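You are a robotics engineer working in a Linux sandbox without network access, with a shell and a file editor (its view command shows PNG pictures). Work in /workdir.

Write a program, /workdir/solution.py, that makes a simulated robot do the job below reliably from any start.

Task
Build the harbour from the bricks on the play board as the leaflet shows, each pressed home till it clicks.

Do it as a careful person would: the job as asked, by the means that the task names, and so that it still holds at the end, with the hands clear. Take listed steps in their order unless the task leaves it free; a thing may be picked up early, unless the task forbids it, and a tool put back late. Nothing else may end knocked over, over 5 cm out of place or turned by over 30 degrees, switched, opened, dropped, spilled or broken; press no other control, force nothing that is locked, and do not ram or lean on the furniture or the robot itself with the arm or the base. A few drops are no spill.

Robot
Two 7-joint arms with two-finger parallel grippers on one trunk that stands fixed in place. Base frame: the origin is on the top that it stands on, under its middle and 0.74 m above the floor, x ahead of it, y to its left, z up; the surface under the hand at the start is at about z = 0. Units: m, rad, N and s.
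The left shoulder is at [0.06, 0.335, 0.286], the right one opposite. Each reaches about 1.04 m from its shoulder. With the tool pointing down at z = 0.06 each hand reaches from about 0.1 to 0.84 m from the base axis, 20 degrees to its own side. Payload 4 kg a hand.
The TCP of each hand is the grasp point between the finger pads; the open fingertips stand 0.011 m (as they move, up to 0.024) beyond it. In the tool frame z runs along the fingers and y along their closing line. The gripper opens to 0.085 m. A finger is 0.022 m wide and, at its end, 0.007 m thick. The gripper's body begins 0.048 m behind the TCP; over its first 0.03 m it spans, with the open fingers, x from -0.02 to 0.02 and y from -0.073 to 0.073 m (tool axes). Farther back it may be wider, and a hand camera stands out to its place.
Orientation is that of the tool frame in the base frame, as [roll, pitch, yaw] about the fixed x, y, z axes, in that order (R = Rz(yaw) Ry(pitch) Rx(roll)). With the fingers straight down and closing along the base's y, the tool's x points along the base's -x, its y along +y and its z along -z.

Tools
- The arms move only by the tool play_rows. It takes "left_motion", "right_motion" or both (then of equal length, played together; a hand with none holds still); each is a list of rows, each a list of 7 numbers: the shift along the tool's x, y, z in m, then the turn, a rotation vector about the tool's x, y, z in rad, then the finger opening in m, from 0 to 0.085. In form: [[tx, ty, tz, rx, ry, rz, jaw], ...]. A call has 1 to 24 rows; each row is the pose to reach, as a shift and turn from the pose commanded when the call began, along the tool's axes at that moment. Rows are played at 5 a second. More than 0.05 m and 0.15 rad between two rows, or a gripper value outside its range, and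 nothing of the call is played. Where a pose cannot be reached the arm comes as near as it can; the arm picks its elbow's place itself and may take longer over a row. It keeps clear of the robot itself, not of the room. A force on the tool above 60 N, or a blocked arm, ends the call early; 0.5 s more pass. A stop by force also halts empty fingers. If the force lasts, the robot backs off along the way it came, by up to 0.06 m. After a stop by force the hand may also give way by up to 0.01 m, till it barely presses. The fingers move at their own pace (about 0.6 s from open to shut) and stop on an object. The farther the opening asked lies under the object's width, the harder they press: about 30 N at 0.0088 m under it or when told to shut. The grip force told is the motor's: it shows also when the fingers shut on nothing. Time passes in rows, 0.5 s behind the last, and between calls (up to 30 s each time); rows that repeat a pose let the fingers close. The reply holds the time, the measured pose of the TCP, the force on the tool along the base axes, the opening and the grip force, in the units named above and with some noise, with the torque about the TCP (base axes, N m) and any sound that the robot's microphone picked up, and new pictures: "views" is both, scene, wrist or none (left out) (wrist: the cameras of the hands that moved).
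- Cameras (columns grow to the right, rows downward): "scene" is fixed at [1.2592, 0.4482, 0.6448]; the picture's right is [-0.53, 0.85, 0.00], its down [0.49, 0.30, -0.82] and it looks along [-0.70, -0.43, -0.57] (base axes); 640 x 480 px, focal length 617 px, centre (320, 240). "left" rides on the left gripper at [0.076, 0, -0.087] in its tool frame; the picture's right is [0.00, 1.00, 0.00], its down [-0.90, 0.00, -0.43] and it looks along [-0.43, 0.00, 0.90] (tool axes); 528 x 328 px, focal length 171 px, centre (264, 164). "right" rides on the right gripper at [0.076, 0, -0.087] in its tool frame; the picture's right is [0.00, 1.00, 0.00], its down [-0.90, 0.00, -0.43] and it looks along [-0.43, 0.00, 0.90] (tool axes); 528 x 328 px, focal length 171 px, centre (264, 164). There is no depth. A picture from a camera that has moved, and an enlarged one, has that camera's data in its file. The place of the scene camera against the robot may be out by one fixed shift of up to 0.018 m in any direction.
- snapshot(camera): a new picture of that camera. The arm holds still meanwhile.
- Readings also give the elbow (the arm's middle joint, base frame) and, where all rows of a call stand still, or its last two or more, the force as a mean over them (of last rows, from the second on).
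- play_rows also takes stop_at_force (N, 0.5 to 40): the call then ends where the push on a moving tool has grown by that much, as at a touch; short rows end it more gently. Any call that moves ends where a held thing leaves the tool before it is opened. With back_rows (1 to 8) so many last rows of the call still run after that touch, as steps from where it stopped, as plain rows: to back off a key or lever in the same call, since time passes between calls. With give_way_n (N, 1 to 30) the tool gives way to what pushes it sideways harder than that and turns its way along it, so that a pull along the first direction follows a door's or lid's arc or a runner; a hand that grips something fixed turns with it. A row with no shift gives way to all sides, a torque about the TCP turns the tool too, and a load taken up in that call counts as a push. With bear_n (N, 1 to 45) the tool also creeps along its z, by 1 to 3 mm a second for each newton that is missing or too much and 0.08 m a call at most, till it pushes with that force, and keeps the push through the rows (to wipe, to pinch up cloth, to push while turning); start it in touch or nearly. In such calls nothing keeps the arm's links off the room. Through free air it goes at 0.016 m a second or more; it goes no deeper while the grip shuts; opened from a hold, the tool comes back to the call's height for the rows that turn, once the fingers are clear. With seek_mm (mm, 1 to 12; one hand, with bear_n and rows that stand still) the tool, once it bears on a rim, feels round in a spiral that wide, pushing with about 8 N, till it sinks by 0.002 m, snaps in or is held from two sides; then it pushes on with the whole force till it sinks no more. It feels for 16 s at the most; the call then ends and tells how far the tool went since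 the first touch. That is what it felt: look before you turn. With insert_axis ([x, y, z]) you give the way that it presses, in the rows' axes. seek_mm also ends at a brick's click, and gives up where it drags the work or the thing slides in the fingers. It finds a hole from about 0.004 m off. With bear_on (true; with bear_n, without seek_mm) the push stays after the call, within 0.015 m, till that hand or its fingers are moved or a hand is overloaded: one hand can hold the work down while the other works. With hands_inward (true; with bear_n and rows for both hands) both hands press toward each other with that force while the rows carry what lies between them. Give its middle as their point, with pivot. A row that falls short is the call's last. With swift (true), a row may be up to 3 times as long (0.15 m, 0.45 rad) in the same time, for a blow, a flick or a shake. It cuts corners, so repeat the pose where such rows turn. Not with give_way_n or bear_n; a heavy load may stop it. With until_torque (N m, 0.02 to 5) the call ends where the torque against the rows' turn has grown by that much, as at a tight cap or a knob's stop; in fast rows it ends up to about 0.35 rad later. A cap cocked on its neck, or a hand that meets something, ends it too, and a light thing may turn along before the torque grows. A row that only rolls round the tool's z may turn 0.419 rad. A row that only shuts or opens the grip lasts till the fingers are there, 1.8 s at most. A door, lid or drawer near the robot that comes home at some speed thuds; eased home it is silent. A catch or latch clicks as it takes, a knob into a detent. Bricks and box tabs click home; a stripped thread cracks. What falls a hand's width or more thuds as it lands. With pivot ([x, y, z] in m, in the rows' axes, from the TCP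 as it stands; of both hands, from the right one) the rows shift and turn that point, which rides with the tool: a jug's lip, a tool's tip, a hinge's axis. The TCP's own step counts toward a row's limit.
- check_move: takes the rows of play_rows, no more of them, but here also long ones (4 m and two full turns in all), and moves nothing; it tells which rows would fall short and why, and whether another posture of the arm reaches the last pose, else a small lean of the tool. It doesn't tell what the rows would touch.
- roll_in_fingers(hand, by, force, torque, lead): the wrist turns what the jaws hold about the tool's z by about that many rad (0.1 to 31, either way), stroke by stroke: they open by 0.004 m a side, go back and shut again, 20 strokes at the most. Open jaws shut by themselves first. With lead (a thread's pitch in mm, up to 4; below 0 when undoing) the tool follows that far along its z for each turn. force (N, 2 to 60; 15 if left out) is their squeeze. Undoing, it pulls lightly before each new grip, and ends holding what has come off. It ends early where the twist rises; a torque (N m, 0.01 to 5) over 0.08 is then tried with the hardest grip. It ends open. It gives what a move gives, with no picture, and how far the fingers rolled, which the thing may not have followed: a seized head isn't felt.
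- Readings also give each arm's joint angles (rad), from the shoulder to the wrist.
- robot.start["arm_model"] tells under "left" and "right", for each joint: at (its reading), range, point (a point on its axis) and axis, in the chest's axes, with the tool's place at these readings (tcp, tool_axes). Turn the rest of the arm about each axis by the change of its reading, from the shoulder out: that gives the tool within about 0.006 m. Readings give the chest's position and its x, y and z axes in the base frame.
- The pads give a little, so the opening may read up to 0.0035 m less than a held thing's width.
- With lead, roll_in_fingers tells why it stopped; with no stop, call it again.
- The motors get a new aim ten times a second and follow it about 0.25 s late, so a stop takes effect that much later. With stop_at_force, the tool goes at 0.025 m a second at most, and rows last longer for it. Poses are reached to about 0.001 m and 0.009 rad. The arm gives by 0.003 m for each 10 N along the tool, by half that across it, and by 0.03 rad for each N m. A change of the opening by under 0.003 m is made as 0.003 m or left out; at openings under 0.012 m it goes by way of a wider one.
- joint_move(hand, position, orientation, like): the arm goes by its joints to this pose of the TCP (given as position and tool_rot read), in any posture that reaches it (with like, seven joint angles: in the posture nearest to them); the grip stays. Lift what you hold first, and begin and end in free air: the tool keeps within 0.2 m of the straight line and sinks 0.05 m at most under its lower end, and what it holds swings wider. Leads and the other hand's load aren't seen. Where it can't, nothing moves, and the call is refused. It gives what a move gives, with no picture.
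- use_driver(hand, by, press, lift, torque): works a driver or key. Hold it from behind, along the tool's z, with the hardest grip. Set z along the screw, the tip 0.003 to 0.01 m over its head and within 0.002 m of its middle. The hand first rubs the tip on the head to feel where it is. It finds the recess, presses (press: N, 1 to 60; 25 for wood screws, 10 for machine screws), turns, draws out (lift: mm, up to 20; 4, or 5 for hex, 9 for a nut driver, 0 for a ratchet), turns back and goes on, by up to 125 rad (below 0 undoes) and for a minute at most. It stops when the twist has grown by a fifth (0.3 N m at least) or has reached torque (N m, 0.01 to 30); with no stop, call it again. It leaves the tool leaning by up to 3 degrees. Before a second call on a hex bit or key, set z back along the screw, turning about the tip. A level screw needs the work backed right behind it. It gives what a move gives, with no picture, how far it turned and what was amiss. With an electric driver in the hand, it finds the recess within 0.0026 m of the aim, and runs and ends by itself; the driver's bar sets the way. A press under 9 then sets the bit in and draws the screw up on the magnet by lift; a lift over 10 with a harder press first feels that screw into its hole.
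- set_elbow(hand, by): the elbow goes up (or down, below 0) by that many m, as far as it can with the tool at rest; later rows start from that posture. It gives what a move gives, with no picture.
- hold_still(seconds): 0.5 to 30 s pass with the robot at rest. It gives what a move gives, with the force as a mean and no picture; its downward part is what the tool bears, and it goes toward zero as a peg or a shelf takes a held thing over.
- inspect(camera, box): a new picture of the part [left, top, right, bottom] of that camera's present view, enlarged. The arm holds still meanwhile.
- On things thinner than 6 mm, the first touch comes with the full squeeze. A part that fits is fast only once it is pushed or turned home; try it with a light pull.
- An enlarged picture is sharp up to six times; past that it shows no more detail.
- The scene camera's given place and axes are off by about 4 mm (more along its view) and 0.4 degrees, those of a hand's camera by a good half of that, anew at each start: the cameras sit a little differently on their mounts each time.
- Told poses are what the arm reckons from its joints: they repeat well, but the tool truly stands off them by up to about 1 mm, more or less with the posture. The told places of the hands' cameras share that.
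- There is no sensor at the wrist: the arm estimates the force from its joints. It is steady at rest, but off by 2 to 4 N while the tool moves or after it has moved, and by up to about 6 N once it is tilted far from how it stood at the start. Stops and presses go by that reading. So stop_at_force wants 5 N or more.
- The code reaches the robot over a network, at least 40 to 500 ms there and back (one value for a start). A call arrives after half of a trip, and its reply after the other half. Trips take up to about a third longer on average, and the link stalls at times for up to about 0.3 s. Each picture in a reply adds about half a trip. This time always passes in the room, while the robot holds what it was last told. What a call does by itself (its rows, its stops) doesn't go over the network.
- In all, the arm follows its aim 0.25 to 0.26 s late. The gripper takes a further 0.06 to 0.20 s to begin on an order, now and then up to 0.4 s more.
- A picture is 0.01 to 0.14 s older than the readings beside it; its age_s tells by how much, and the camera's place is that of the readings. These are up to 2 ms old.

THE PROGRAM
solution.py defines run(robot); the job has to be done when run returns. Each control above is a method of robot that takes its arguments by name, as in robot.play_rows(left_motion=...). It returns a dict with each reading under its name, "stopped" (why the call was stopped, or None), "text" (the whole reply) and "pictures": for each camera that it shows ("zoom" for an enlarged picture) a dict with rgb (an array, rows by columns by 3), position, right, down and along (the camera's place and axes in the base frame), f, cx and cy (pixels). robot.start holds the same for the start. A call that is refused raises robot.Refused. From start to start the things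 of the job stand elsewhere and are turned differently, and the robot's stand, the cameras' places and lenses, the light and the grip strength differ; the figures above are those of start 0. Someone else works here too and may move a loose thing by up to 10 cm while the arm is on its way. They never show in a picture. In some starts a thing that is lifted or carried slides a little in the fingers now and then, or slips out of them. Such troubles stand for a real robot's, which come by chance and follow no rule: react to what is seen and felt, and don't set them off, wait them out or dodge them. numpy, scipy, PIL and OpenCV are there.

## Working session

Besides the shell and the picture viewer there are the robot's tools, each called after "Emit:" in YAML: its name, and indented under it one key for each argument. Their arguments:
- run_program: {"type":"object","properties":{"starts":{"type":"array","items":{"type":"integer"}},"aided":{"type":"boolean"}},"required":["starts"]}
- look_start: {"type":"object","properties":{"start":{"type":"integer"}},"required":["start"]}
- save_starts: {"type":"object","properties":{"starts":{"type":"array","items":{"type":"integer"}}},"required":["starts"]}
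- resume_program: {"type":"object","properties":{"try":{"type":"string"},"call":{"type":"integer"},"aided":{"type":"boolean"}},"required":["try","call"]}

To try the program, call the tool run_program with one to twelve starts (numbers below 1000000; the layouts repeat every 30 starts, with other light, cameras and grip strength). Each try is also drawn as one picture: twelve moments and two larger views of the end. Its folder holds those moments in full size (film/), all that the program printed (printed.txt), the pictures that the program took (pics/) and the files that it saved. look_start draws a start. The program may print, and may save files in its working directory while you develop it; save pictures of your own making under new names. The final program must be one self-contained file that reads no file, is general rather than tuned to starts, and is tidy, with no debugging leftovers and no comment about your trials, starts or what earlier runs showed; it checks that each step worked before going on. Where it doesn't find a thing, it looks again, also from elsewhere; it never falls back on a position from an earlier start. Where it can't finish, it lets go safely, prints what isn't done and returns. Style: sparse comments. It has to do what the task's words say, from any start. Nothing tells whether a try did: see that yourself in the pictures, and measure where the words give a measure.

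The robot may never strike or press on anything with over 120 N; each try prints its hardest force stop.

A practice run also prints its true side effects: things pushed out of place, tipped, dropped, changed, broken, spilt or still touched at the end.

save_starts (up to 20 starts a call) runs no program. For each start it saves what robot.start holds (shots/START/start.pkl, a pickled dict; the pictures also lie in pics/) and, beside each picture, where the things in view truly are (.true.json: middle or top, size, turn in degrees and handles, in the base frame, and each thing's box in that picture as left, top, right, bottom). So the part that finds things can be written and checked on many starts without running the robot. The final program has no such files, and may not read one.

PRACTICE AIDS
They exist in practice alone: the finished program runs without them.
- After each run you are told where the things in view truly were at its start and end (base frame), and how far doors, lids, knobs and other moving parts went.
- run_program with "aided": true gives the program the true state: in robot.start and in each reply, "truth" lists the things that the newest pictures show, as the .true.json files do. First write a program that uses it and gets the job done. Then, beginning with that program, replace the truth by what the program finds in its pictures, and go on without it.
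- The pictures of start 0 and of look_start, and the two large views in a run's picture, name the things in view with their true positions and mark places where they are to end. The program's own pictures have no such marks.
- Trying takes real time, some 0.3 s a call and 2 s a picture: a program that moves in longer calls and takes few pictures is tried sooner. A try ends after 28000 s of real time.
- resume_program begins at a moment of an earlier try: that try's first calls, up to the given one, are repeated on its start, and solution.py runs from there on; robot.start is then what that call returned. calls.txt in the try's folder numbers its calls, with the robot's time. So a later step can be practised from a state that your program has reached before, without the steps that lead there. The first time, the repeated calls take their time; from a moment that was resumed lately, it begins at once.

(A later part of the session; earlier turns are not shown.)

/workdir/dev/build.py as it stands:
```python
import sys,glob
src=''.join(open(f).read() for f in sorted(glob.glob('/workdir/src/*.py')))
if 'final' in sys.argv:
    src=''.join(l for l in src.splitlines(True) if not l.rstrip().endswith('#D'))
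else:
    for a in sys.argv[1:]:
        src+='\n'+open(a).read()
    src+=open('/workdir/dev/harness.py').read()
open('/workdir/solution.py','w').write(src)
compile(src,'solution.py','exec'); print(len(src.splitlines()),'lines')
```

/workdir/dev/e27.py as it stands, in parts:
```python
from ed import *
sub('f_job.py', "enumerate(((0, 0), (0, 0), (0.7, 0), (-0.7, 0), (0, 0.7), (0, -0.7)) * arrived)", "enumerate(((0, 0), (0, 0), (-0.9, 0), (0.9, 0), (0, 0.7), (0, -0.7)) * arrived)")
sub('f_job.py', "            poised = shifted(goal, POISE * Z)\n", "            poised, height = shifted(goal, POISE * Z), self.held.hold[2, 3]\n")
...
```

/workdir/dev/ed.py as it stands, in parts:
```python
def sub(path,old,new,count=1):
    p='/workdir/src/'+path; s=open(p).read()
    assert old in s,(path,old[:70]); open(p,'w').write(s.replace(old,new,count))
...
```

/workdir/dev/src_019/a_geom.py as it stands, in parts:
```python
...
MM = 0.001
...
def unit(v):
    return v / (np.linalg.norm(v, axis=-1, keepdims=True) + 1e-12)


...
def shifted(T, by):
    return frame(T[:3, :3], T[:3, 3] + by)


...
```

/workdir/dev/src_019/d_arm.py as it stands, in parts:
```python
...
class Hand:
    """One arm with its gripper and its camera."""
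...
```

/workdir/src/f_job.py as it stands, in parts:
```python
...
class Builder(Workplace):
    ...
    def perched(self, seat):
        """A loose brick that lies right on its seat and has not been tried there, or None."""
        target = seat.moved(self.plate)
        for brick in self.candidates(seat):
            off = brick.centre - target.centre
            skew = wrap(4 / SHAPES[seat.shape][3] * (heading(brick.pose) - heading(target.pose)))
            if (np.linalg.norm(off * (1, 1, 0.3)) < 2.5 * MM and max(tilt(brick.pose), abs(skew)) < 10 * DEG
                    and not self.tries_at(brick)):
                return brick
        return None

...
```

```bash
cd /workdir; grep -vE 'poised|held|   seen' runs/021_start47/log.txt | cut -c1-120 | head -90
```

```text
[2 600] stopped left stopped in row 6 (left hand): the force on the tool changed by as much as was asked; the commanded 
[2 600] tamp white round
[3 602] press [-0.1  0.3  1.1] [ 0.7 -0.8  8.2] [-0.083  0.148] 0
[4 603] press [ 0.   0.6 -1.8] [ 1.6 -0.1  9.4] [-0.21   0.311] 0
[5 604] press [ 0.4 -0.3 -2.8] [ 1.3  0.7 16.3] [-0.047  0.257] 2
[8 608] === built 13 white round 13
[11 609] found ['yellow 2x2 [0.512 0.052 0.102] t1 s0.87']
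[13 609] plan left yellow 2x2 [0.512 0.052 0.102] cost 1.1 lean 1 hold 0 [ 0.   0.  29.1]
[17 615] close yellow 2x2 0.88 0.95 [-0.173  0.181  0.186] t0
[18 618] at grasp [ 0.414  0.467 -0.036] [0.4 1.4 0.8]
[19 619] gripped 31.6 31.5 [0.5 1.3 0.9]
[20 621] SOUND heard: pop
[23 622] mismatch 13.2
[26 624] review 0.61 [11.2  1.   1. ] [ 0.1 -0.  -1. ]
[26 624] covered 1
[31 630] plate 0.69 1.5 [-0.378  0.622 -0.688]
[33 634] plate 0.72 1.27 [-0.003  0.024 -0.026]
[37 639] press [0.3 0.2 1.8] [-1.3  0.9  9.7] [-0.027  0.226] 0
[38 640] press [ 0.208  0.184 -0.554] [-0.5  0.6 11.8] [-0.137  0.261] 0
[39 641] press [ 0.208 -0.016 -0.754] [-1.   1.5 20.4] [0.116 0.301] 1
[43 645] plate 0.8 1.6 [-1.1 -0.8  0.5]
[43 645] seated 0.87 [ 0.235  0.392 -0.358] [-0.142 -0.12   0.007]
[45 649] tamp yellow 2x2
[46 651] press [-0.1  0.6 -1.3] [ 1.3 -1.9  6. ] [0.316 0.322] 0
[47 652] press [-0.   0.6 -1.4] [-0.2 -0.5 11.1] [0.121 0.502] 0
[48 653] press [-0.   0.5 -1.4] [-0.7 -0.4 17.4] [0.292 0.629] 0
[49 654] press [-0.   0.6 -1.5] [-3.1  1.2 25.5] [0.241 0.465] 0
[50 656] press [ 0.3  0.4 -1.5] [-4.4  2.2 33.1] [0.274 0.995] 0
[51 657] press [ 0.3  0.5 -1.5] [-4.2  1.8 40.4] [0.152 0.793] 0
[52 658] press [ 0.4  0.4 -1.6] [-4.6  1.6 48.1] [0.25  0.882] 0
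[57 663] plate 0.8 1.56 [ 0.654  0.456 -0.103]
[57 663] seated 0.89 [ 0.157  0.313 -0.424] [-0.339 -0.122 -0.011]
[59 667] tamp yellow 2x2
[60 669] press [-0.4  0.  -1.3] [-1.  -0.7  4.3] [-0.174  0.531] 0
[61 671] press [-0.4  0.  -1.4] [-1.8  0.7 11.7] [-0.174  0.531] 0
[62 672] press [-0.1  0.  -1.4] [-3.   1.4 19.7] [-0.091  0.806] 0
[63 673] press [ 0.1  0.1 -1.5] [-2.7  1.7 25.3] [-0.382  0.834] 0
[64 674] press [ 0.3  0.2 -1.3] [-3.2  2.2 32.9] [-0.3  1.1] 0
[65 675] press [ 0.4  0.3 -1.4] [-3.7  2.1 42.1] [-0.382  0.834] 0
[66 676] press [ 0.5  0.3 -1.4] [-3.7  2.8 49.9] [-0.4  1.2] 0
[71 681] plate 0.8 1.56 [-0.013  0.542 -0.005]
[71 681] seated 0.89 [ 0.193  0.267 -0.479] [-0.048  0.081 -0.046]
[71 681] === built 14 yellow 2x2 13
[73 686] tamp yellow 2x2
[74 688] press [-1.1  0.5 -1.1] [-0.7  1.   4.2] [-0.161  0.768] 0
[75 689] press [-0.9  0.5 -1.2] [-3.8  2.  12.1] [-0.156  0.587] 0
[76 690] press [-0.8  0.3 -1.2] [-3.8  2.1 17.8] [-0.073  0.861] 0
[77 691] press [-0.7  0.3 -1.3] [-4.7  3.  27. ] [-0.073  0.861] 0
[78 692] press [-0.3  0.3 -1.3] [-4.9  3.3 33.8] [-0.3  1.2] 0
[79 693] press [-0.3  0.3 -1.3] [-3.9  2.5 40.3] [-0.1  1.3] 0
[80 694] press [-0.2  0.6 -1.4] [-5.4  4.  50.8] [-0.4  1.3] 0
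[84 698] plate 0.81 1.59 [-0.43  -0.484 -0.118]
[84 698] seated 0.89 [ 0.07   0.272 -0.251] [ 0.014 -0.299  0.031]
[86 702] tamp black slope
[87 705] press [ 0.3  0.5 -1.3] [ 0.5 -1.6  2.6] [-0.073 -0.159] 0
[88 706] press [ 0.2  0.5 -1.4] [-0.1  0.7  7.4] [-0.062  0.133] 0
[89 707] press [ 0.3  0.4 -1.4] [-0.3  0.8 15. ] [0.005 0.411] 0
[90 708] press [ 0.3  0.3 -1.5] [-0.7  1.2 21.1] [0.087 0.509] 0
[91 709] press [ 0.4  0.4 -1.6] [-0.9 -0.1 28.3] [-0.04   0.717] 0
[92 710] press [ 0.4  0.4 -1.6] [-1.2  1.  34.4] [-0.014  0.828] 0
[93 711] press [ 0.4  0.2 -1.7] [-2.2  2.3 41.1] [0.2 1. ] 0
[94 713] stopped left stopped in row 2 (left hand): the arm was blocked (hand on something outside); the commanded pose 
[98 718] plate 0.81 2.74 [ 1.   0.5 -0.3]
[98 718] seated 0.81 [-0.168  0.095  0.386] [ 0.255 -0.619 -0.025]
[100 722] tamp black slope
[101 724] press [-0.624  0.189 -0.952] [-1.9  0.7  4. ] [0.245 0.649] 0
[102 725] press [-0.524  0.089 -0.952] [-1.   1.7  9.3] [0.06  0.927] 0
[103 726] press [-0.4 -0.  -1.2] [-2.   2.7 16.7] [0.2 1.1] 0
[104 727] press [-0.4 -0.  -1.2] [-0.5  1.8 21.6] [0.1 1. ] 0
[105 728] press [-0.2 -0.  -1.3] [-3.3  2.5 28.3] [0.  1.3] 0
[106 729] press [-0.1 -0.1 -1.3] [-2.4  2.3 34.2] [0.2 1.7] 0
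[107 730] press [-0.2 -0.1 -1.4] [-2.4  2.2 41.1] [0.3 1.6] 0
[108 732] stopped left stopped in row 2 (left hand): the arm was blocked (hand on something outside); the commanded pose
[112 736] plate 0.81 2.25 [-0.137  0.232  0.082]
[112 736] seated 0.85 [-0.187 -0.17  -0.49 ] [0.297 0.55  0.051]
[114 741] tamp green slope
[115 744] press [-0.957  0.627 -0.81 ] [-1.7 -1.4  4.5] [-0.426  0.764] 0
[116 745] press [-1.1  0.6 -1. ] [-2.6  0.4 11.6] [-0.429  0.528] 0
[117 746] press [-0.9  0.5 -1. ] [-5.4  1.6 21. ] [-0.257  0.956] 0
[118 747] press [-0.8  0.4 -1.1] [-5.4  2.3 28.3] [-0.1  1.1] 0
[119 748] press [-0.6  0.5 -1.2] [-5.6  3.6 34.8] [-0.4  1.3] 0
[120 749] press [-0.5  0.4 -1.2] [-5.4  4.1 41.8] [-0.2  1.7] 0
[121 750] press [-0.1  0.4 -1.5] [-5.1  4.1 49.1] [-0.4  2. ] 0
[126 757] plate 0.8 2.01 [-0.437  0.267  0.183]
[126 757] seated 0.85 [-0.022 -0.007  0.015] [-0.04   0.041 -0.126]
[128 761] tamp green slope
[129 763] press [-0.5  0.3 -1.3] [-0.5  0.3  3.7] [0.216 0.477] 0
[130 764] press [-0.3  0.3 -1.3] [-1.8  0.8  9.8] [0.027 0.939] 0
[131 765] press [-0.2  0.2 -1.5] [-2.6  1.7 18.2] [0.1 1.1] 0
[132 766] press [-0.2  0.1 -1.5] [-3.3  2.3 24.9] [0.1 1.2] 0
```

```bash
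cd /workdir/dev; export OMP_NUM_THREADS=1; cat > e28.py <<'EOF'
from ed import *
sub('f_job.py', "np.linalg.norm(off * (1, 1, 0.3)) < 2.5 * MM and", "np.linalg.norm(off * (1, 1, 0.5)) < 5 * MM and")
EOF
python3 e28.py; cat > jam.py <<'EOF'

_press = Hand.press
_jams = [2]
def _jammed(self, home, most, insist):
    if most < 45 and _jams[0]:
        _jams[0] -= 1
        home = shifted(home, 0.8 * MM * unit(home[:3, 0] * (1, 1, 0))); insist = True
    return _press(self, home, most, insist)
Hand.press = _jammed
EOF
cd ..; python3 dev/build.py dev/state353.py dev/jam.py
```

```text
2423 lines
```

Emit:
resume_program:
  try: "019_start47"
  call: 353
  aided: true

```text
start 47: the program ran to its end; ended at 720 s after 138 calls; force stops 0; side effects: none; picture: runs/022_start47/film.png
truly, at the start (base frame, m): blue base plate middle [0.643, 0.003, 0.014], turned 130.0 degrees; grey two-by-four brick middle [0.609, 0.307, 0.021], turned -91.0 degrees; grey two-by-four brick middle [0.636, -0.16, 0.021], turned -148.0 degrees; grey two-by-four brick middle [0.71, 0.337, 0.021], turned -32.0 degrees; red two-by-four brick middle [0.493, 0.341, 0.021], turned -133.0 degrees; yellow two-by-four brick middle [0.482, -0.219, 0.021], turned -149.0 degrees; white round brick middle [0.593, 0.181, 0.021], turned 72.0 degrees; red two-by-four brick middle [0.463, -0.35, 0.021], turned -165.0 degrees; red round brick middle [0.613, -0.309, 0.021], turned -93.0 degrees; green two-by-two sloped brick middle [0.543, -0.285, 0.021], turned -15.0 degrees; green two-by-two sloped brick middle [0.673, -0.344, 0.021], turned 26.0 degrees; black two-by-two sloped brick middle [0.682, -0.255, 0.021], turned 91.0 degrees; black two-by-two sloped brick middle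 [0.661, 0.417, 0.012], turned 149.0 degrees; white round brick middle [0.628, -0.226, 0.021], turned -12.0 degrees; yellow two-by-two brick middle [0.58, 0.379, 0.021], turned -2.0 degrees; red two-by-two building plate middle [0.725, -0.205, 0.013], turned 71.0 degrees
truly, at the end (base frame, m): blue base plate middle [0.602, 0.017, 0.014], turned 130.0 degrees; grey two-by-four brick middle [0.524, 0.036, 0.027], turned -50.0 degrees; grey two-by-four brick middle [0.565, -0.013, 0.027], turned 130.0 degrees; grey two-by-four brick middle [0.606, -0.062, 0.027], turned -50.0 degrees; red two-by-four brick middle [0.606, -0.062, 0.066], turned 130.0 degrees; yellow two-by-four brick middle [0.565, -0.013, 0.046], turned 130.0 degrees; white round brick middle [0.514, 0.048, 0.046], turned 40.0 degrees; red two-by-four brick middle [0.606, -0.062, 0.046], turned 130.0 degrees; red round brick middle [0.514, 0.048, 0.066], turned -50.0 degrees; green two-by-two sloped brick middle [0.576, -0.026, 0.066], turned -50.0 degrees; green two-by-two sloped brick middle [0.555, -0.001, 0.066], turned 130.0 degrees; black two-by-two sloped brick middle [0.617, -0.075, 0.085], turned -50.0 degrees; black two-by-two sloped brick middle [0.596, -0.05, 0.085], turned 130.0 degrees; white round brick middle [0.514, 0.048, 0.085], turned 40.0 degrees; yellow two-by-two brick middle [0.514, 0.048, 0.104], turned 40.0 degrees; red two-by-two building plate middle [0.514, 0.048, 0.117], turned 130.0 degrees
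[138 719] !! The harbour is built. [138 719] real 359 cpu 8
```

```bash
cd /workdir; grep -E 'press|regrip|no click|!!|built|tamp|SOUND|seated|held' runs/022_start47/log.txt | cut -c1-100 | head -48
```

```text
[3 541] held 0.88 [-0.001  0.095  0.31 ] [1.3 0.1 0. ]
[5 544] held 0.82 [-0.017  0.258 -0.23 ] [0.132 0.008 0.012]
[7 547] press [ 0.4 -0.4  3.7] [ 0.4 -1.  10.2] [0.025 0.363] 0
[8 549] press [ 0.6 -0.5  3.3] [-0.4 -0.6 17.5] [0.072 0.708] 0
[9 550] press [ 0.8 -0.4  3.1] [-1.4 -1.5 26.3] [-0.291  0.881] 0
[10 551] press [-0.7  0.8 -8.2] [ 2.  -1.4 18.1] [-0.2  1.7] 0
[12 552] held 0.82 [ 0.  -0.6 11. ] [-1.6 -0.5  0.3]
[12 552] no click [-0.3  0.   2.9]
[15 556] seated 0.89 [-0.3  0.2  2.8] [-0.243 -0.852  0.167]
[17 560] tamp yellow 2x2
[18 562] press [0.1 0.2 2.5] [ 0.3  0.4 10.3] [-0.086  0.029] 0
[19 563] press [0.2 0.  2.5] [-0.2  0.8 17. ] [0.041 0.409] 0
[20 564] press [0.2 0.2 2.4] [-2.2  1.6 25.4] [-0.05   0.138] 0
[21 565] press [0.4 0.2 2.4] [-2.9  1.6 34.1] [-0.104  0.337] 0
[22 566] press [0.4 0.2 2.4] [-3.3  3.  41.7] [-0.104  0.337] 0
[23 568] press [1.2 0.6 2.3] [-1.7  2.3 47.9] [0.023 0.717] 0
[24 569] press [1.1 0.6 2.3] [-2.4  2.8 51. ] [0.005 0.663] 0
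[25 571] stopped left stopped in row 6 (left hand): the held thing left the tool; the commanded pose
[28 573] seated 0.86 [-0.3  1.   2.8] [-1.5 -0.5  0.5]
[30 578] tamp yellow 2x2
[31 580] press [-0.2 -0.1  2.7] [ 0.1 -0.7  9.5] [0.032 0.171] 0
[32 581] press [-0.1 -0.1  2.7] [-1.   0.3 18.5] [-0.069  0.083] 0
[33 582] press [-0.  -0.2  2.7] [-3.2  1.1 26.4] [0.068 0.279] 0
[34 583] press [ 0.3 -0.   2.6] [-3.3  2.8 33.3] [-0.177  0.482] 0
[35 584] press [0.7 0.4 2.7] [-3.2  2.5 42.2] [-0.177  0.482] 0
[36 585] press [0.6 0.2 2.6] [-2.   3.5 49.8] [0.076 0.518] 0
[37 586] press [0.9 0.3 2.6] [-1.9  2.9 52.5] [-0.159  0.717] 0
[41 590] seated 0.69 [-0.3  0.6  2. ] [-2.9 -0.5  0.6]
[43 594] tamp yellow 2x2
[44 597] press [0.2 0.1 2.8] [-0.8  0.8 12. ] [-0.015  0.246] 0
[45 598] press [0.3 0.1 2.7] [-0.7  1.1 17.9] [-0.088  0.391] 0
[46 599] press [ 0.3 -0.1  2.7] [-1.1  1.6 25.4] [0.02  0.536] 0
[47 600] press [0.4 0.  2.6] [-1.2  1.  34.4] [-0.124  0.463] 0
[48 601] press [ 0.7 -0.1  2.6] [-1.8  0.7 40.4] [-0.109  0.88 ] 0
[49 602] press [0.8 0.1 2.5] [-2.1  1.4 48.6] [-0.2  1.1] 0
[50 603] press [0.9 0.1 2.5] [-3.   2.  51.7] [-0.2  1. ] 0
[54 607] seated 0.26 [-0.   0.1  2.5] [-0.764 -0.622  0.144]
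[56 609] seated 0.24 [-0.1 -0.   1.9] [-0.242 -0.224  0.113]
[56 609] !! the yellow 2x2 is not home on its seat; trying again
[56 609] === built 13 white round 13
[76 635] held 0.86 [-1.2  0.  -0.7] [ 0.063 -0.325 -0.015]
[79 637] held 0.86 [-0.027  0.006 -0.046] [0.019 0.058 0.028]
[81 641] held 0.87 [-0.052 -0.015 -0.06 ] [-0.005 -0.048 -0.012]
[83 644] press [ 0.2 -0.6  3.6] [-2.  -0.3 10.1] [-0.213  0.242] 0
[84 645] press [ 0.4 -0.5  3.4] [-3.2 -1.1 16.6] [-0.215  0.529] 0
[85 646] press [ 0.4 -0.4  3.3] [-4.2 -2.3 24.7] [-0.501  0.643] 0
[86 647] press [ 0.569 -0.027 -0.264] [-1.7 -0.3 27. ] [-0.2  1. ] 0
[87 648] press [ 0.8 -0.  -1.3] [-1.1 -0.9 32.5] [-0.2  1.1] 0
```

```bash
cd /workdir; ls; ls runs | tail -30; wc -l src/*.py; python3 dev/build.py; wc solution.py
```

```text
dev
pics
runs
shots
solution.py
src
start0
v
017_start48
017_start49
017_start50
017_start51
017_start52
017_start53
017_start55
017_start58
017_start59
018_start10
018_start33
018_start34
018_start35
018_start36
018_start55
019_start30
019_start37
019_start38
019_start39
019_start42
019_start43
019_start44
019_start45
019_start46
019_start47
019_start54
019_start55
020_start47
021_start47
022_start47
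   363 src/a_geom.py
   268 src/b_vision.py
   427 src/c_find.py
   249 src/d_arm.py
   316 src/e_plan.py
   736 src/f_job.py
  2359 total
2395 lines
  2395  14695 116940 solution.py
```

```bash
cd /workdir; cat src/e_plan.py src/f_job.py
```

```text
# ---------------------------------------------------------------- planning

HOVER = 36 * MM
STAGING = 10


class Bundle:
    """Solids stacked for quick tests."""

    def __init__(self, solids):
        self.corners, self.planes = (np.stack([np.resize(a, (max(map(len, arrays)), a.shape[1])) for a in arrays])
                                     for arrays in ([s.corners for s in solids], [s.planes for s in solids]))


@lru_cache(None)
def empty_hand(millimetres):
    return Bundle(fingers(millimetres) + [PALM] + HOUSING)


def hand_body(opening, load=None):
    if load is None:
        return empty_hand(round(opening / MM))
    return Bundle(fingers(round(opening / MM)) + [PALM] + HOUSING + [load])


def surroundings(board):
    """Room to keep free beside the board: the counter with what stands on it, and the leaflet."""
    x, y = board.half
    return [Solid(apply(board.pose, corners)) for corners in (
        box((-x - 0.5, 0.058), (y + 0.058, y + 0.4), (-0.1, 0.183)),
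        box((-x - 0.5, 0.03), (y + 0.135, y + 0.4), (0, 0.45)),
        np.vstack([box((-x - 0.3, -x - 0.02), (-0.29, 0.29), [0]), box((-x - 0.3, -x - 0.13), (-0.29, 0.29), [0.31])]))]


def column(place, radius, low, high):
    return Solid(np.vstack([radius * circle(8) + (*place[:2], z) for z in (low, high)]))


class Space:
    """What a hand has to keep clear of: small things, fixtures and the ground."""

    def __init__(self, board, things, fixtures):
        self.board, self.count = board, len(things)
        self.solids = Bundle(things + fixtures)
        self.middles = self.solids.corners.mean(1)[:, :2]

    def gaps(self, body, T, lifts=np.zeros(1)):
        """Least distances to the three, for each of the lifts."""
        near = np.linalg.norm(self.middles - T[:2, 3], axis=1) < 0.24
        near[self.count:] = True
        corners, planes = self.solids.corners[near], self.solids.planes[near]
        own_corners, own_planes = apply(T, body.corners), body.planes @ inverse(T)

        def beyond(planes, corners, sign):
            distance = corners.transpose(1, 0, 2) @ planes[..., :3].reshape(-1, 3).T
            distance = distance.min(0).reshape(len(corners), *planes.shape[:2]) + planes[..., 3]
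            return (distance + sign * lifts[:, None, None, None] * planes[..., 2]).max(-1)

        gap = np.maximum(beyond(planes, own_corners, 1).swapaxes(1, 2), beyond(own_planes, corners, -1)).min(-1)
        points = np.vstack([*own_corners, *(own_corners[:2] + np.roll(own_corners[:2], 4, axis=1)) / 2])
        split = near[:self.count].sum()
        return (gap[:, :split].min(1, initial=1), gap[:, split:].min(1),
                (points[:, 2] - self.board.ground(points)).min() + lifts)

    def crowding(self, body, T):
        """Zero with room to spare, infinite if the body would touch something."""
        things, fixtures, ground = np.ravel(self.gaps(body, T)) / MM
        if things < 1.5 or fixtures < 0 or ground < 0.8:
            return np.inf
        return 0.4 * max(0, 6 - things) + 0.1 * max(0, 15 - fixtures) + 0.5 * max(0, 3 - ground)


def route(hand, goal, space, body, low):
    """Poses that lead the hand to the goal, clear of everything; with low, no higher than that needs."""
    start, spin = hand.pose, hand.spin_to(goal)
    way = goal[:3, 3] - start[:3, 3]
    rest = rotvec(start[:3, :3].T @ turn(-spin * Z) @ goal[:3, :3])
    length, turning = np.linalg.norm(way[:2]), abs(spin) + np.linalg.norm(rest)
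    lifts = np.arange(0, 0.36, 0.008)
    best = None
    for begin, end in ((0, 1), (0.5, 1), (0, 0.5)):
        shares = np.linspace(0, 1, 2 + int(max(length / 0.025, turning / (end - begin) / 0.26)))
        floor = np.full_like(shares, min(start[2, 3], goal[2, 3])) if low else start[2, 3] + shares * way[2]
        poses, heights = [], []
        for share, z in zip(shares, floor):
            t = np.clip((share - begin) / (end - begin), 0, 1)
            T = frame(turn(t * spin * Z) @ start[:3, :3] @ turn(t * rest), (*(start[:2, 3] + share * way[:2]), z))
            things, fixtures, ground = space.gaps(body, hand.within_reach(T), lifts)
            free = (things > 10 * MM) & (fixtures > -2 * MM) & (ground > 10 * MM)
            poses.append(T)
            heights.append(z + lifts[free.argmax() if free.any() else np.argmax(np.minimum(things, fixtures))])
        heights[0], heights[-1] = max(heights[0], start[2, 3]), max(heights[-1], goal[2, 3])
        raised = np.mean(heights - floor)
        if best is None or raised < best[0] - 0.015:
            best = raised, poses, np.array(heights), shares * length, floor
        if best[0] < 0.015:
            break
    _, poses, heights, along, floor = best
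    ramps = heights[:, None] - 1.2 * np.maximum(np.abs(along[:, None] - along) - 0.03, 0)
    heights = np.vstack([ramps[heights > floor], floor]).max(0)
    corners = [hand.within_reach(shifted(T, (z - T[2, 3]) * Z)) for T, z in zip(poses, heights)]
    return even_rows([start, *corners, goal], 0.03 if low else 0.042)


def even_rows(corners, step):
    """Rows along a chain of poses, as long as the limits allow, with a row at each sharp corner."""
    fine = [T for a, b in zip(corners, corners[1:]) for T in line(a, b, step / 4)]
    rows, last = [], corners[0]
    for T, after in zip(fine, fine[1:] + fine[-1:]):
        ahead = inverse(last) @ after
        before, beyond = T[:3, 3] - last[:3, 3], after[:3, 3] - T[:3, 3]
        sharp = min(np.linalg.norm(before), np.linalg.norm(beyond)) > MM and unit(before) @ unit(beyond) < 0.6
        if sharp or T is after or np.linalg.norm(ahead[:3, 3]) > step or np.linalg.norm(rotvec(ahead)) > ROW_TURN:
            rows.append(T)
            last = T
    return rows


@dataclass
class Grasp:
    """The hold is the tool's pose in the brick's frame."""
    cost: float
    hand: Hand
    brick: Brick
    hold: np.ndarray
    width: float
    opening: float

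    @property
    def tool(self):
        return self.brick.pose @ self.hold

    @property
    def secure(self):
        return -6 * MM < self.hand.opening - self.width < 4 * MM

    @property
    def load(self):
        return hull_of(self.brick.shape).moved(inverse(self.hold))


def approaches(brick):
    """Turns of the tool in a brick's frame that set the pads on it, each with a cost."""
    down, upright = -brick.pose[2, :3], tilt(brick.pose) < 45 * DEG
    if brick.shape != 'round':
        axes = [X, Y, Z]
    else:
        axes = list(circle(24)[:12]) if upright else [Z, unit(np.cross(Z, down + 1e-3 * X))]
        axes += [X, Y] * int(tilt(brick.pose) > 135 * DEG)
    for closing in axes + [-axis for axis in axes]:
        if abs(closing @ down) > 0.68 or upright and abs(closing[2]) > 0.5:
            continue
        straight = -Z if upright else unit(down - closing * (closing @ down))
        awkward = 25 * (brick.shape == 'slope' and abs(closing[1]) < 0.5)
        if awkward and abs(closing @ down) > 0.4:
            continue
        rolls = (0,) if awkward else (0, 12, -12, 24, -24)
        for pitch, roll in product((0, 8, -8, 16, -16, 26, -26, 36, -36, 46, -46, 56, -56), rolls):
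            z = turn(pitch * DEG * closing) @ straight
            R = np.c_[np.cross(closing, z), closing, z] @ turn(roll * DEG * X)
            yield awkward + abs(roll) * 0.6 + abs(pitch) * 0.06 * upright, R, roll == 0


def turns_to_right(shape, down):
    """How many times a brick that lies with this way down has to be turned over."""
    if down[2] < -0.7:
        return 0
    return 2 if down[2] > 0.5 or shape == '2x6' and abs(down[1]) > 0.7 else 1


def landings(shape, hold):
    """Ways to set a held brick down: turns still to do after it, the face it lies on, its turn as it is let go."""
    model = model_of(shape)
    solid, towards = model.solids[0], hold[:3, 2]
    if shape == 'round':
        faces = [-Z, Z, unit(towards * (1, 1, 0) + 1e-3 * X)]
    else:
        faces = [-Z] + [sign * face for face, sign in product(lying_faces(shape), (1, -1))
                        if (solid.planes[:, :3] @ face * sign).max() > 0.99]
    for face in (face for face in faces if abs(face @ hold[:3, 1]) < 0.45):
        angle = np.arccos(np.clip(face @ towards, -1, 1))
        limit = (27 if face @ hold[:3, 0] > 0 else 57) * DEG
        axis = unit(np.cross(face, towards))
        short = max(0, angle - limit)
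        falls = turn((short + 10 * DEG * (short > 0)) * axis) @ face
        weight = solid.corners.mean(0)
        exits = -(solid.planes @ (*weight, 1)) / np.maximum(solid.planes[:, :3] @ falls, 1e-9)
        if short < 45 * DEG and solid.planes[exits.argmin(), :3] @ face > 0.9:
            yield turns_to_right(shape, face), face, facing_down(turn(short * axis) @ face), short


def seating(hand, seat, hold, width, space):
    """The cost and the tool's pose for pressing a brick in this hold onto its seat."""
    best = np.inf, None
    nx = SHAPES[seat.shape][0]
    grip = apply(hold, (0, 0, fingertip(width) - 6 * MM))
    if lean(hold) > 13 * DEG or np.linalg.norm(grip[:2]) > (7 if nx == 2 else 14) * MM:
        return best
    for quarters in range(0, 4, SHAPES[seat.shape][3]):
        T = seat.pose @ frame(turn(quarters * np.pi / 2 * Z)) @ hold
        cost = max(hand.strain(T), hand.strain(shifted(T, HOVER * Z)))
        if cost < best[0]:
            cost += space.crowding(hand_body(width + 7 * MM), T)
            if cost < best[0]:
                best = cost, T
    return best


def plan_grasp(brick, seat, spaces, limit=np.inf):
    """The best way to take a brick on its way to the seat (or, with no seat, just to move it), or None."""
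    model, ways = brick.model, []
    turns = turns_to_right(brick.shape, -brick.pose[2, :3])
    for cost, R, square in approaches(brick):
        width = np.ptp(model.outline @ R[:, 1])
        centre = model.centre + R[:, 1] * (np.ptp(model.outline @ R[:, 1]) / 2 + (model.outline @ R[:, 1]).min()
                                           - model.centre @ R[:, 1])
        T = brick.pose @ frame(R, centre - fingertip(min(width, WIDE_OPEN)) * R[:, 2])
        if width > 76 * MM or lean(T) > 60 * DEG:
            continue
        cost += 2 * lean(T) ** 2 + 2 * (width > 50 * MM)
        strains = [(hand, hand.strain(T)) for hand in spaces]
        direct = square and seat is not None and lean(R) < 10 * DEG
        for hand, strain in strains:
            if strain < np.inf:
                ways.append((cost + strain + STAGING * (not direct), direct, hand, R, centre, width))
    depths = ((4.6, 0), (2.4, 0.3), (0, 1.5), (-2.5, 4))
    if brick.shape == 'plate':
        depths = ((2.1, 0), (4.6, 1), (1.2, 1.5), (0.2, 4), (-1.2, 12))
    best = None
    for base, direct, hand, R, centre, width in sorted(ways, key=lambda way: way[0]):
        if base >= limit:
            break
        left = min((landing[0] + landing[3] / 3 for landing in landings(brick.shape, frame(R))), default=np.inf)
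        base += STAGING * left * (1.5 if left >= turns > 0 else 1)
        long = np.ptp(model.corners @ R[:, 0]) > 55 * MM and abs(R[2, 0]) < 0.75
        slides = ((0, 0), (4.5, 0.9)) + (((12, 2.4), (22, 4.4)) if long else ((9, 5),) * (brick.shape != 'round'))
        choices = product(depths, slides, (1, -1), ((14, 0), (8, 1.5)))
        options = sorted({(shallow + off + tight, depth, side * slide, gap)
                          for (depth, shallow), (slide, off), side, (gap, tight) in choices})
        for extra, depth, slide, gap in options:
            cost = base + extra
            if cost >= limit:
                break
            hold = frame(R, centre + R @ (slide * MM, 0, depth * MM - fingertip(width)))
            opening, T = min(width + gap * MM, WIDE_OPEN), brick.pose @ hold
            space = spaces[hand]
            worst = min(np.ravel(space.gaps(hand_body(opening), T))) if extra == 0 else 0
            if worst < -16 * MM - 16 * MM * long:
                break
            cost += space.crowding(hand_body(opening), T)
            if cost < limit:
                closed = space.gaps(hand_body(width), T)[2][0]
                cost += np.inf if closed < 0.5 * MM or hand.strain(T) == np.inf else 0
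            if cost < limit and direct:
                cost += min(STAGING, seating(hand, seat, hold, width, space)[0])
            if cost < limit:
                best, limit = Grasp(cost, hand, brick, hold, width, opening), cost
    return best


def resting(model, R, spot):
    """The pose of a brick in this attitude with its lowest point at the spot's height."""
    return frame(R, spot - ((model.outline - model.centre) @ R[2]).min() * Z - R @ model.centre)


def square_holds(shape):
    """The plain holds from straight above."""
    place = model_of(shape).centre + (fingertip(2 * PITCH) - (1.2 if shape == 'plate' else 2.4) * MM) * Z
    return [frame(pointing_down(k * np.pi / 2), place) for k in range(0, 4, min(2, SHAPES[shape][3]))]


def plan_rest(grasp, seat, spaces, board, keep_off):
    """Where to set a held brick down so that it is easy to take again: the tool's pose and the brick's, or None."""
    hand, shape, space = grasp.hand, grasp.brick.shape, spaces[grasp.hand]
    model = model_of(shape)
    spots = apply(board.pose, plane_grid(*(np.arange(-h, h, 0.02) for h in board.half), BOARD_TOP).reshape(-1, 3))
    spots = spots[board.inset(spots) > model.radius + 0.015]
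    things = [Solid(None, planes) for planes in space.solids.planes[:space.count]]
    room = np.min([solid.distance(spots + 4 * MM * Z) for solid in things]
                  + [solid.distance(spots + 4 * MM * Z) - 0.025 for solid in keep_off], 0) - model.radius
    aim = hand.pose[:3, 3] if seat is None else (hand.pose[:3, 3] + seat.centre) / 2
    costs = 6 * np.linalg.norm((spots - aim)[:, :2], axis=1) + 150 * np.maximum(0.03 - room, 0)
    costs += 30 * np.maximum(model.radius + 0.07 - board.inset(spots), 0)
    onward = [] if seat is None else [(taker, hold, seating(taker, seat, hold, 2 * PITCH, spaces[taker])[0])
                                      for taker in spaces for hold in square_holds(shape)]
    onward = [way for way in onward if way[2] < np.inf]
    body, ways = hand_body(min(grasp.width + 10 * MM, WIDE_OPEN)), []
    for turns, face, R, short in landings(shape, grasp.hold):
        for spot, cost in zip(spots[room > 5 * MM], costs[room > 5 * MM]):
            ways += [(cost + STAGING * (turns + short / 3), turns, spot, yaw, R, face) for yaw in range(0, 360, 30)]
    best, limit, later = None, np.inf, {}
    for cost, turns, spot, yaw, R, face in sorted(ways, key=lambda way: way[0]):
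        if cost >= limit:
            break
        T = resting(model, turn(yaw * DEG * Z) @ R, spot) @ grasp.hold
        pose = resting(model, turn(yaw * DEG * Z) @ facing_down(face), spot)
        cost += max(hand.strain(T), hand.strain(shifted(T, 0.04 * Z)))
        if cost < limit and onward and turns == 0:
            after, taker, hold = min(((taker.strain(pose @ hold) + toll, taker, hold) for taker, hold, toll in onward),
< truncated lines 302-753 >
...nd the harbour in one picture; gives the tool's pose with the brick home."""
        point = apply(self.plate, seat.centre)
        view = self.look(self.held.hand, point + 12 * MM * Z, 0.055)
        self.check_hold(view)
        return self.tool_at(seat) if self.track_plate(self.held.hand, view, point) else None

    def tool_at(self, seat):
        grasp = self.held
        ways = [self.plate @ seat.pose @ frame(turn(quarters * np.pi / 2 * Z)) @ grasp.hold
                for quarters in range(0, 4, SHAPES[seat.shape][3])]
        return min(ways, key=lambda T: np.linalg.norm(rotvec(inverse(T) @ grasp.hand.pose)))

    def aside(self, seat):
        """A small shift away from the neighbours in the same course."""
        course = [other for other in self.built if abs(other.pose[2, 3] - seat.pose[2, 3]) < MM]
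        beside = [unit((seat.centre - other.centre) * X) for other in course
                  if other.body.distance(seat.body.corners).min() < 2 * MM]
        return self.plate[:3, :3] @ sum(beside, np.zeros(3)) * 2.5 * MM

    def place(self, seat):
        """One try to bring the held brick onto its seat; False if this hold does not allow that."""
        grasp = self.held
        hand = grasp.hand
        T = seating(hand, seat.moved(self.plate), grasp.hold, grasp.width, self.spaces()[hand])[1]
        if T is None or self.in_the_way(seat):
            return False
        self.travel(hand, shifted(T, HOVER * Z))
        goal = self.sight_seat(seat) if self.plate_in_place(hand) else None
        if goal is not None and apart(goal, T) < 8 * MM:
            self.insert(seat, goal)
        return True

    def insert(self, seat, goal):
        hand = self.held.hand
        above, low = (shifted(goal, self.aside(seat) + height * Z) for height in (HOVER - 6 * MM, 9 * MM))
        arrived = hand.play(line(hand.pose, above, 0.004) + line(above, low, 0.004) + [low], stop_at_force=9)
        for attempt, nudge in enumerate(((0, 0), (0, 0), (-0.9, 0), (0.9, 0), (0, 0.7), (0, -0.7)) * arrived):
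            goal = self.sight_seat(seat)
            if goal is None or apart(goal, hand.pose) > 14 * MM:
                break
            goal = shifted(goal, goal[:3, :2] @ nudge * MM)
            poised, height = shifted(goal, POISE * Z), self.held.hold[2, 3]
            for _ in range(3):
                hand.glide(poised)
                note('poised', (hand.pose - poised)[:3, 3] / MM, rotvec(inverse(poised) @ hand.pose) / DEG)  #D
                if np.linalg.norm((hand.pose - poised)[:2, 3]) < 0.6 * MM:
                    break
            if hand.press(goal, 38, attempt % 3 == 2) or self.started(seat, goal):
                self.let_go(7 * MM)
                hand.glide(hand.within_reach(shifted(hand.pose, 0.048 * Z)), 0.012)
                self.finish(hand, seat)
                return
            if height - self.held.hold[2, 3] > 3 * MM:
                self.regrip(height - self.held.hold[2, 3])
            hand.glide(shifted(goal, 9 * MM * Z), 3 * MM)
        self.back_out(hand)
        raise Mishap(f'the {seat} does not go onto its seat')

    def regrip(self, slid):
        """Moves the pads back up a brick that they have slid down, lest they clamp the one beneath it."""
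        hand = self.held.hand
        hand.set_jaw(hand.opening + 7 * MM)
        hand.glide(shifted(hand.pose, slid * Z), 4 * MM)
        hand.set_jaw(0.0)
        self.held.hold = shifted(self.held.hold, slid * Z)
        note('regrip', round(slid / MM, 1), round(hand.opening / MM, 1))  #D

    def back_out(self, hand):
        """Lifts the held brick off the harbour, but leaves it there if the plate comes along."""
        low = hand.pose
        hand.glide(shifted(low, 0.025 * Z), 5 * MM)
        if not self.plate_in_place(hand):
            hand.glide(low, 5 * MM, stop_at_force=9)
            if self.plate_in_place(hand):
                self.let_go(7 * MM)
                self.lost, self.last_seen = True, low[:3, 3]
        self.plate_known = False

    def started(self, seat, goal):
        """Whether the held brick, though it has not clicked, sits on its studs and only needs a harder push."""
        hand = self.held.hand
        goal = self.sight_seat(seat) if (hand.pose - goal)[2, 3] < 4.3 * MM else None
        note('no click', None if goal is None else (hand.pose - goal)[:3, 3] / MM)  #D
        if goal is None:
            return False
        off = (hand.pose - goal)[:3, 3]
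        return off[2] < 2.5 * MM or off[2] < 4 * MM and np.linalg.norm(off[:2]) < 0.9 * MM

    def finish(self, hand, seat):
        """Makes sure that a brick which was let go is on its seat and home."""
        self.last_seen = apply(self.plate, seat.centre)
        for tamped in range(4):
            proud = self.standing_proud(hand, seat)
            if proud is None:
                hand = self.overlook(self.last_seen, seat.centre[2] + 0.16)
                proud = self.standing_proud(hand, seat)
            if proud is None:
                break
            if proud < 2.2 * MM and self.link.snapped > len(self.built) or proud < 1.2 * MM and tamped > 1:
                self.built.append(seat)
                return
            hand = self.tamp(seat)
        self.plate_known, self.lost = False, True
        raise Mishap(f'the {seat} is not home on its seat')

    def make_fast(self):
        """After a brick was heard to pop loose, presses on the top of each stack until it clicks again."""
        for seat in self.built[::-1]:
            studs = apply(seat.pose, seat.model.studs + 2 * MM * Z)
            covered = any(other.body.distance(studs).min() < 0 for other in self.built)
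            if self.link.snapped < len(self.built) and not covered:
                self.last_seen = apply(self.plate, seat.centre)
                hand = self.tamp(seat)
                if self.link.snapped < len(self.built) and self.standing_proud(hand, seat) is None:
                    if not self.plate_known:
                        return
                    self.built.remove(seat)
                    self.plate_known, self.lost = False, True
                    break
        self.link.snapped = len(self.built)

    def standing_proud(self, hand, seat):
        """How far a brick stands above its seat, or None if it is not there."""
        point = apply(self.plate, seat.centre)
        view = self.look(hand, point, 0.06)
        crop = view.crop(point, seat.model.radius + 12 * MM, 0.3 * MM)
        view.hide([seat.moved(self.plate).hull], 3 * MM / view.pixel_size(point))
        if not self.track_plate(hand, view, point):
            return None
        brick = seat.moved(self.plate)
        prior = spread([0.5 * MM, 0.5 * MM, 3 * MM], [0.03, 0.03, 0.01], brick.pose)
        blockers = self.blockers(brick)
        fit = max((refine([crop], brick.model, shifted(brick.pose, lift * Z), prior, (4, 3, 2, 2, 1.5, 1.5), blockers)
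                   for lift in (0, 3 * MM)), key=lambda f: f.support)
        off = apply(inverse(brick.pose) @ fit.pose, brick.model.centre) - brick.model.centre
        note('seated', round(fit.support, 2), off / MM, rotvec(inverse(brick.pose) @ fit.pose) / DEG)  #D
        right = colour_of(crop, seat.shape, fit.pose, blockers)[0] == seat.colour
        return off[2] if right and fit.support > 0.4 and np.linalg.norm(off[:2]) < 2 * MM else None

    def tamp(self, seat):
        """Presses on a brick's studs with the shut fingertips; gives the hand that did it."""
        brick, opening, spaces = seat.moved(self.plate), 9 * MM, self.spaces()
        top = apply(brick.pose, brick.model.studs.mean(0) + (STUD_HEIGHT + fingertip(opening)) * Z)
        ways = [(hand, frame(pointing_down(heading(brick.pose) + k * np.pi / 2), top))
                for hand in self.hands for k in ((0, 2) if seat.shape == 'slope' else range(4))]
        costs = [hand.strain(T) + spaces[hand].crowding(hand_body(opening), shifted(T, 8 * MM * Z))
                 + abs(hand.spin_to(T)) / 3 + 5 * np.linalg.norm((hand.pose - T)[:3, 3]) for hand, T in ways]
        if min(costs) == np.inf:
            raise Mishap(f'the {seat} is out of reach')
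        hand, T = ways[np.argmin(costs)]
        self.bring(hand, hand.within_reach(shifted(T, 0.036 * Z)), opening)
        if not hand.glide(shifted(T, 8 * MM * Z), 4 * MM, stop_at_force=9):
            T = shifted(hand.pose, -4 * MM * Z)
        note('tamp', seat)  #D
        hand.press(T, 52, True)
        hand.glide(shifted(hand.pose, 0.02 * Z), 0.01)
        hand.jaw = 0.045
        hand.glide(hand.within_reach(shifted(hand.pose, 0.02 * Z)), 0.01)
        return hand

    def in_the_way(self, seat):
        """The loose bricks that lie on the plate or where the fingers have to go at this seat."""
        brick, base = seat.moved(self.plate), self.base()[0]
        room = Solid(apply(brick.pose, box((-0.016, 0.016), (-0.038, 0.038), (0, 0.1))))
        return [b for b in self.loose if room.distance(b.hull.corners).min() < 0
                or base.distance(b.centre * (1, 1, 0) + 12 * MM * Z) < 0]

    def perched(self, seat):
        """A loose brick that lies right on its seat and has not been tried there, or None."""
        target = seat.moved(self.plate)
        for brick in self.candidates(seat):
            off = brick.centre - target.centre
            skew = wrap(4 / SHAPES[seat.shape][3] * (heading(brick.pose) - heading(target.pose)))
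            if (np.linalg.norm(off * (1, 1, 0.5)) < 5 * MM and max(tilt(brick.pose), abs(skew)) < 10 * DEG
                    and not self.tries_at(brick)):
                return brick
        return None

    def best_grasp(self, bricks, target):
        best, limit = None, np.inf
        for brick in sorted(bricks, key=lambda b: -b.support):
            doubt = 40 * max(0, 0.62 - brick.support)
            grasp = plan_grasp(brick, target, self.spaces([brick]), limit - doubt)
            if grasp:
                best, limit = grasp, grasp.cost + doubt
        return best

    def make_room(self, brick, target, limit):
        """Moves a neighbour that hinders a grasp cheaper than the limit; False if there is none to move."""
        grasp = plan_grasp(brick, target, self.spaces(self.loose), limit)
        if grasp is None:
            return False
        body, fixtures = hand_body(grasp.opening), self.fixtures(grasp.hand)
        return any(self.clear_away(other, [brick.hull]) for other in list(self.loose) if other is not brick
                   and Space(self.board, [other.hull], fixtures).gaps(body, grasp.tool)[0][0] < 4 * MM)

    def fetch(self, seat):
        """Takes up a brick for the seat, or first moves one that is in the way."""
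        target, blocking = seat.moved(self.plate), self.in_the_way(seat)
        bricks = [brick for brick in blocking if brick in self.candidates(seat)] or self.candidates(seat)
        if any(self.clear_away(brick, [target.hull]) for brick in blocking if brick not in bricks):
            return
        grasp = self.best_grasp(bricks, target)
        brick, cost = (grasp.brick, grasp.cost) if grasp else (max(bricks, key=lambda b: b.support), np.inf)
        if cost > 1.5 * STAGING and self.make_room(brick, target, cost - 1.3 * STAGING):
            return
        if grasp is None:
            self.loose.remove(brick)
            self.letdowns.append(brick.centre)
            self.last_seen = brick.centre
            raise Mishap(f'the {brick} cannot be gripped')
        note('plan', grasp.hand.name, brick, brick.centre, f'cost {cost:.1f} lean {lean(grasp.tool) / DEG:.0f} hold {lean(grasp.hold) / DEG:.0f}', grasp.hold[:3, 3] / MM)  #D
        self.take(grasp)

    def supply(self, seat):
        """Goes for the next brick, wherever it is."""
        if self.lost or not self.candidates(seat):
            self.search(seat)
        elif brick := self.perched(seat):
            self.loose.remove(brick)
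            self.letdowns.append(brick.centre)
            self.finish(self.overlook(brick.centre, brick.centre[2] + 0.16), seat)
        else:
            self.fetch(seat)

    def advance(self):
        """Does the next thing that the job needs."""
        if not self.surveyed:
            self.survey()
        elif not self.plate_known:
            self.review_plate()
        elif self.held:
            seat = self.to_do()[0]
            if self.held.brick.kind != seat.kind:
                self.set_down()
            elif not self.place(seat):
                self.set_down(seat.moved(self.plate))
        elif self.link.snapped < len(self.built):
            self.make_fast()
        elif self.site is None or apart(self.plate, self.site) > 0.015:
            self.prepare_plate()
        else:
            self.supply(self.to_do()[0])

    def recover(self):
        """Lifts the hands, and notes a brick that has been lost."""
        if self.held:
            hand = self.held.hand
            hand.set_jaw(0.0)
            if not self.held.secure:
                self.lost, self.last_seen = True, hand.pose[:3, 3]
                self.plate_known &= np.linalg.norm((self.last_seen - self.plate[:3, 3])[:2]) > 0.2
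                self.let_go(0.045 if hand.opening < 0.01 else 12 * MM)
        for hand in self.hands:
            if hand.pose[2, 3] < 0.2:
                hand.glide(hand.within_reach(shifted(hand.pose, 0.05 * Z)), 0.012)
            if abs(hand.joints[2]) > 1.4 and not self.held:
                hand.unwind()

    def build(self):
        for hand in self.hands:
            if not hand.calibrate():
                hand.glide(shifted(hand.pose, 0.04 * Z))
                hand.calibrate()
        tries = most = 0
        while self.to_do() or self.link.snapped < len(self.built):
            tries += 1
            if tries > 45:
                raise Impasse('too many tries have failed')
            try:
                self.advance()
            except (Mishap, cv2.error, np.linalg.LinAlgError) as mishap:
                print(f'{mishap}; trying again')
                self.recover()
            if len(self.built) > most:
                tries, most, self.letdowns, self.afield = 0, len(self.built), [], 0.0
                self.link.snapped = min(self.link.snapped, most)
                for hand in self.hands:
                    hand.shunned.clear()
                note('=== built', most, self.built[-1], self.link.snapped)  #D

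    def withdraw(self):
        """Puts down what is held and takes the hands clear."""
        if self.held:
            with suppress(Mishap):
                self.set_down()
        for hand in self.hands if self.board else ():
            with suppress(Mishap):
                self.travel(hand, hand.rest, WIDE_OPEN)


def run(robot):
    builder = Builder(robot)
    try:
        builder.build()
    except (Impasse, Mishap) as trouble:
        print(f'Stopped: {trouble}.')
    builder.withdraw()
    missing = ', '.join(map(str, builder.to_do()))
    print(f'Not set: {missing}.' if missing else 'The harbour is built.')
```

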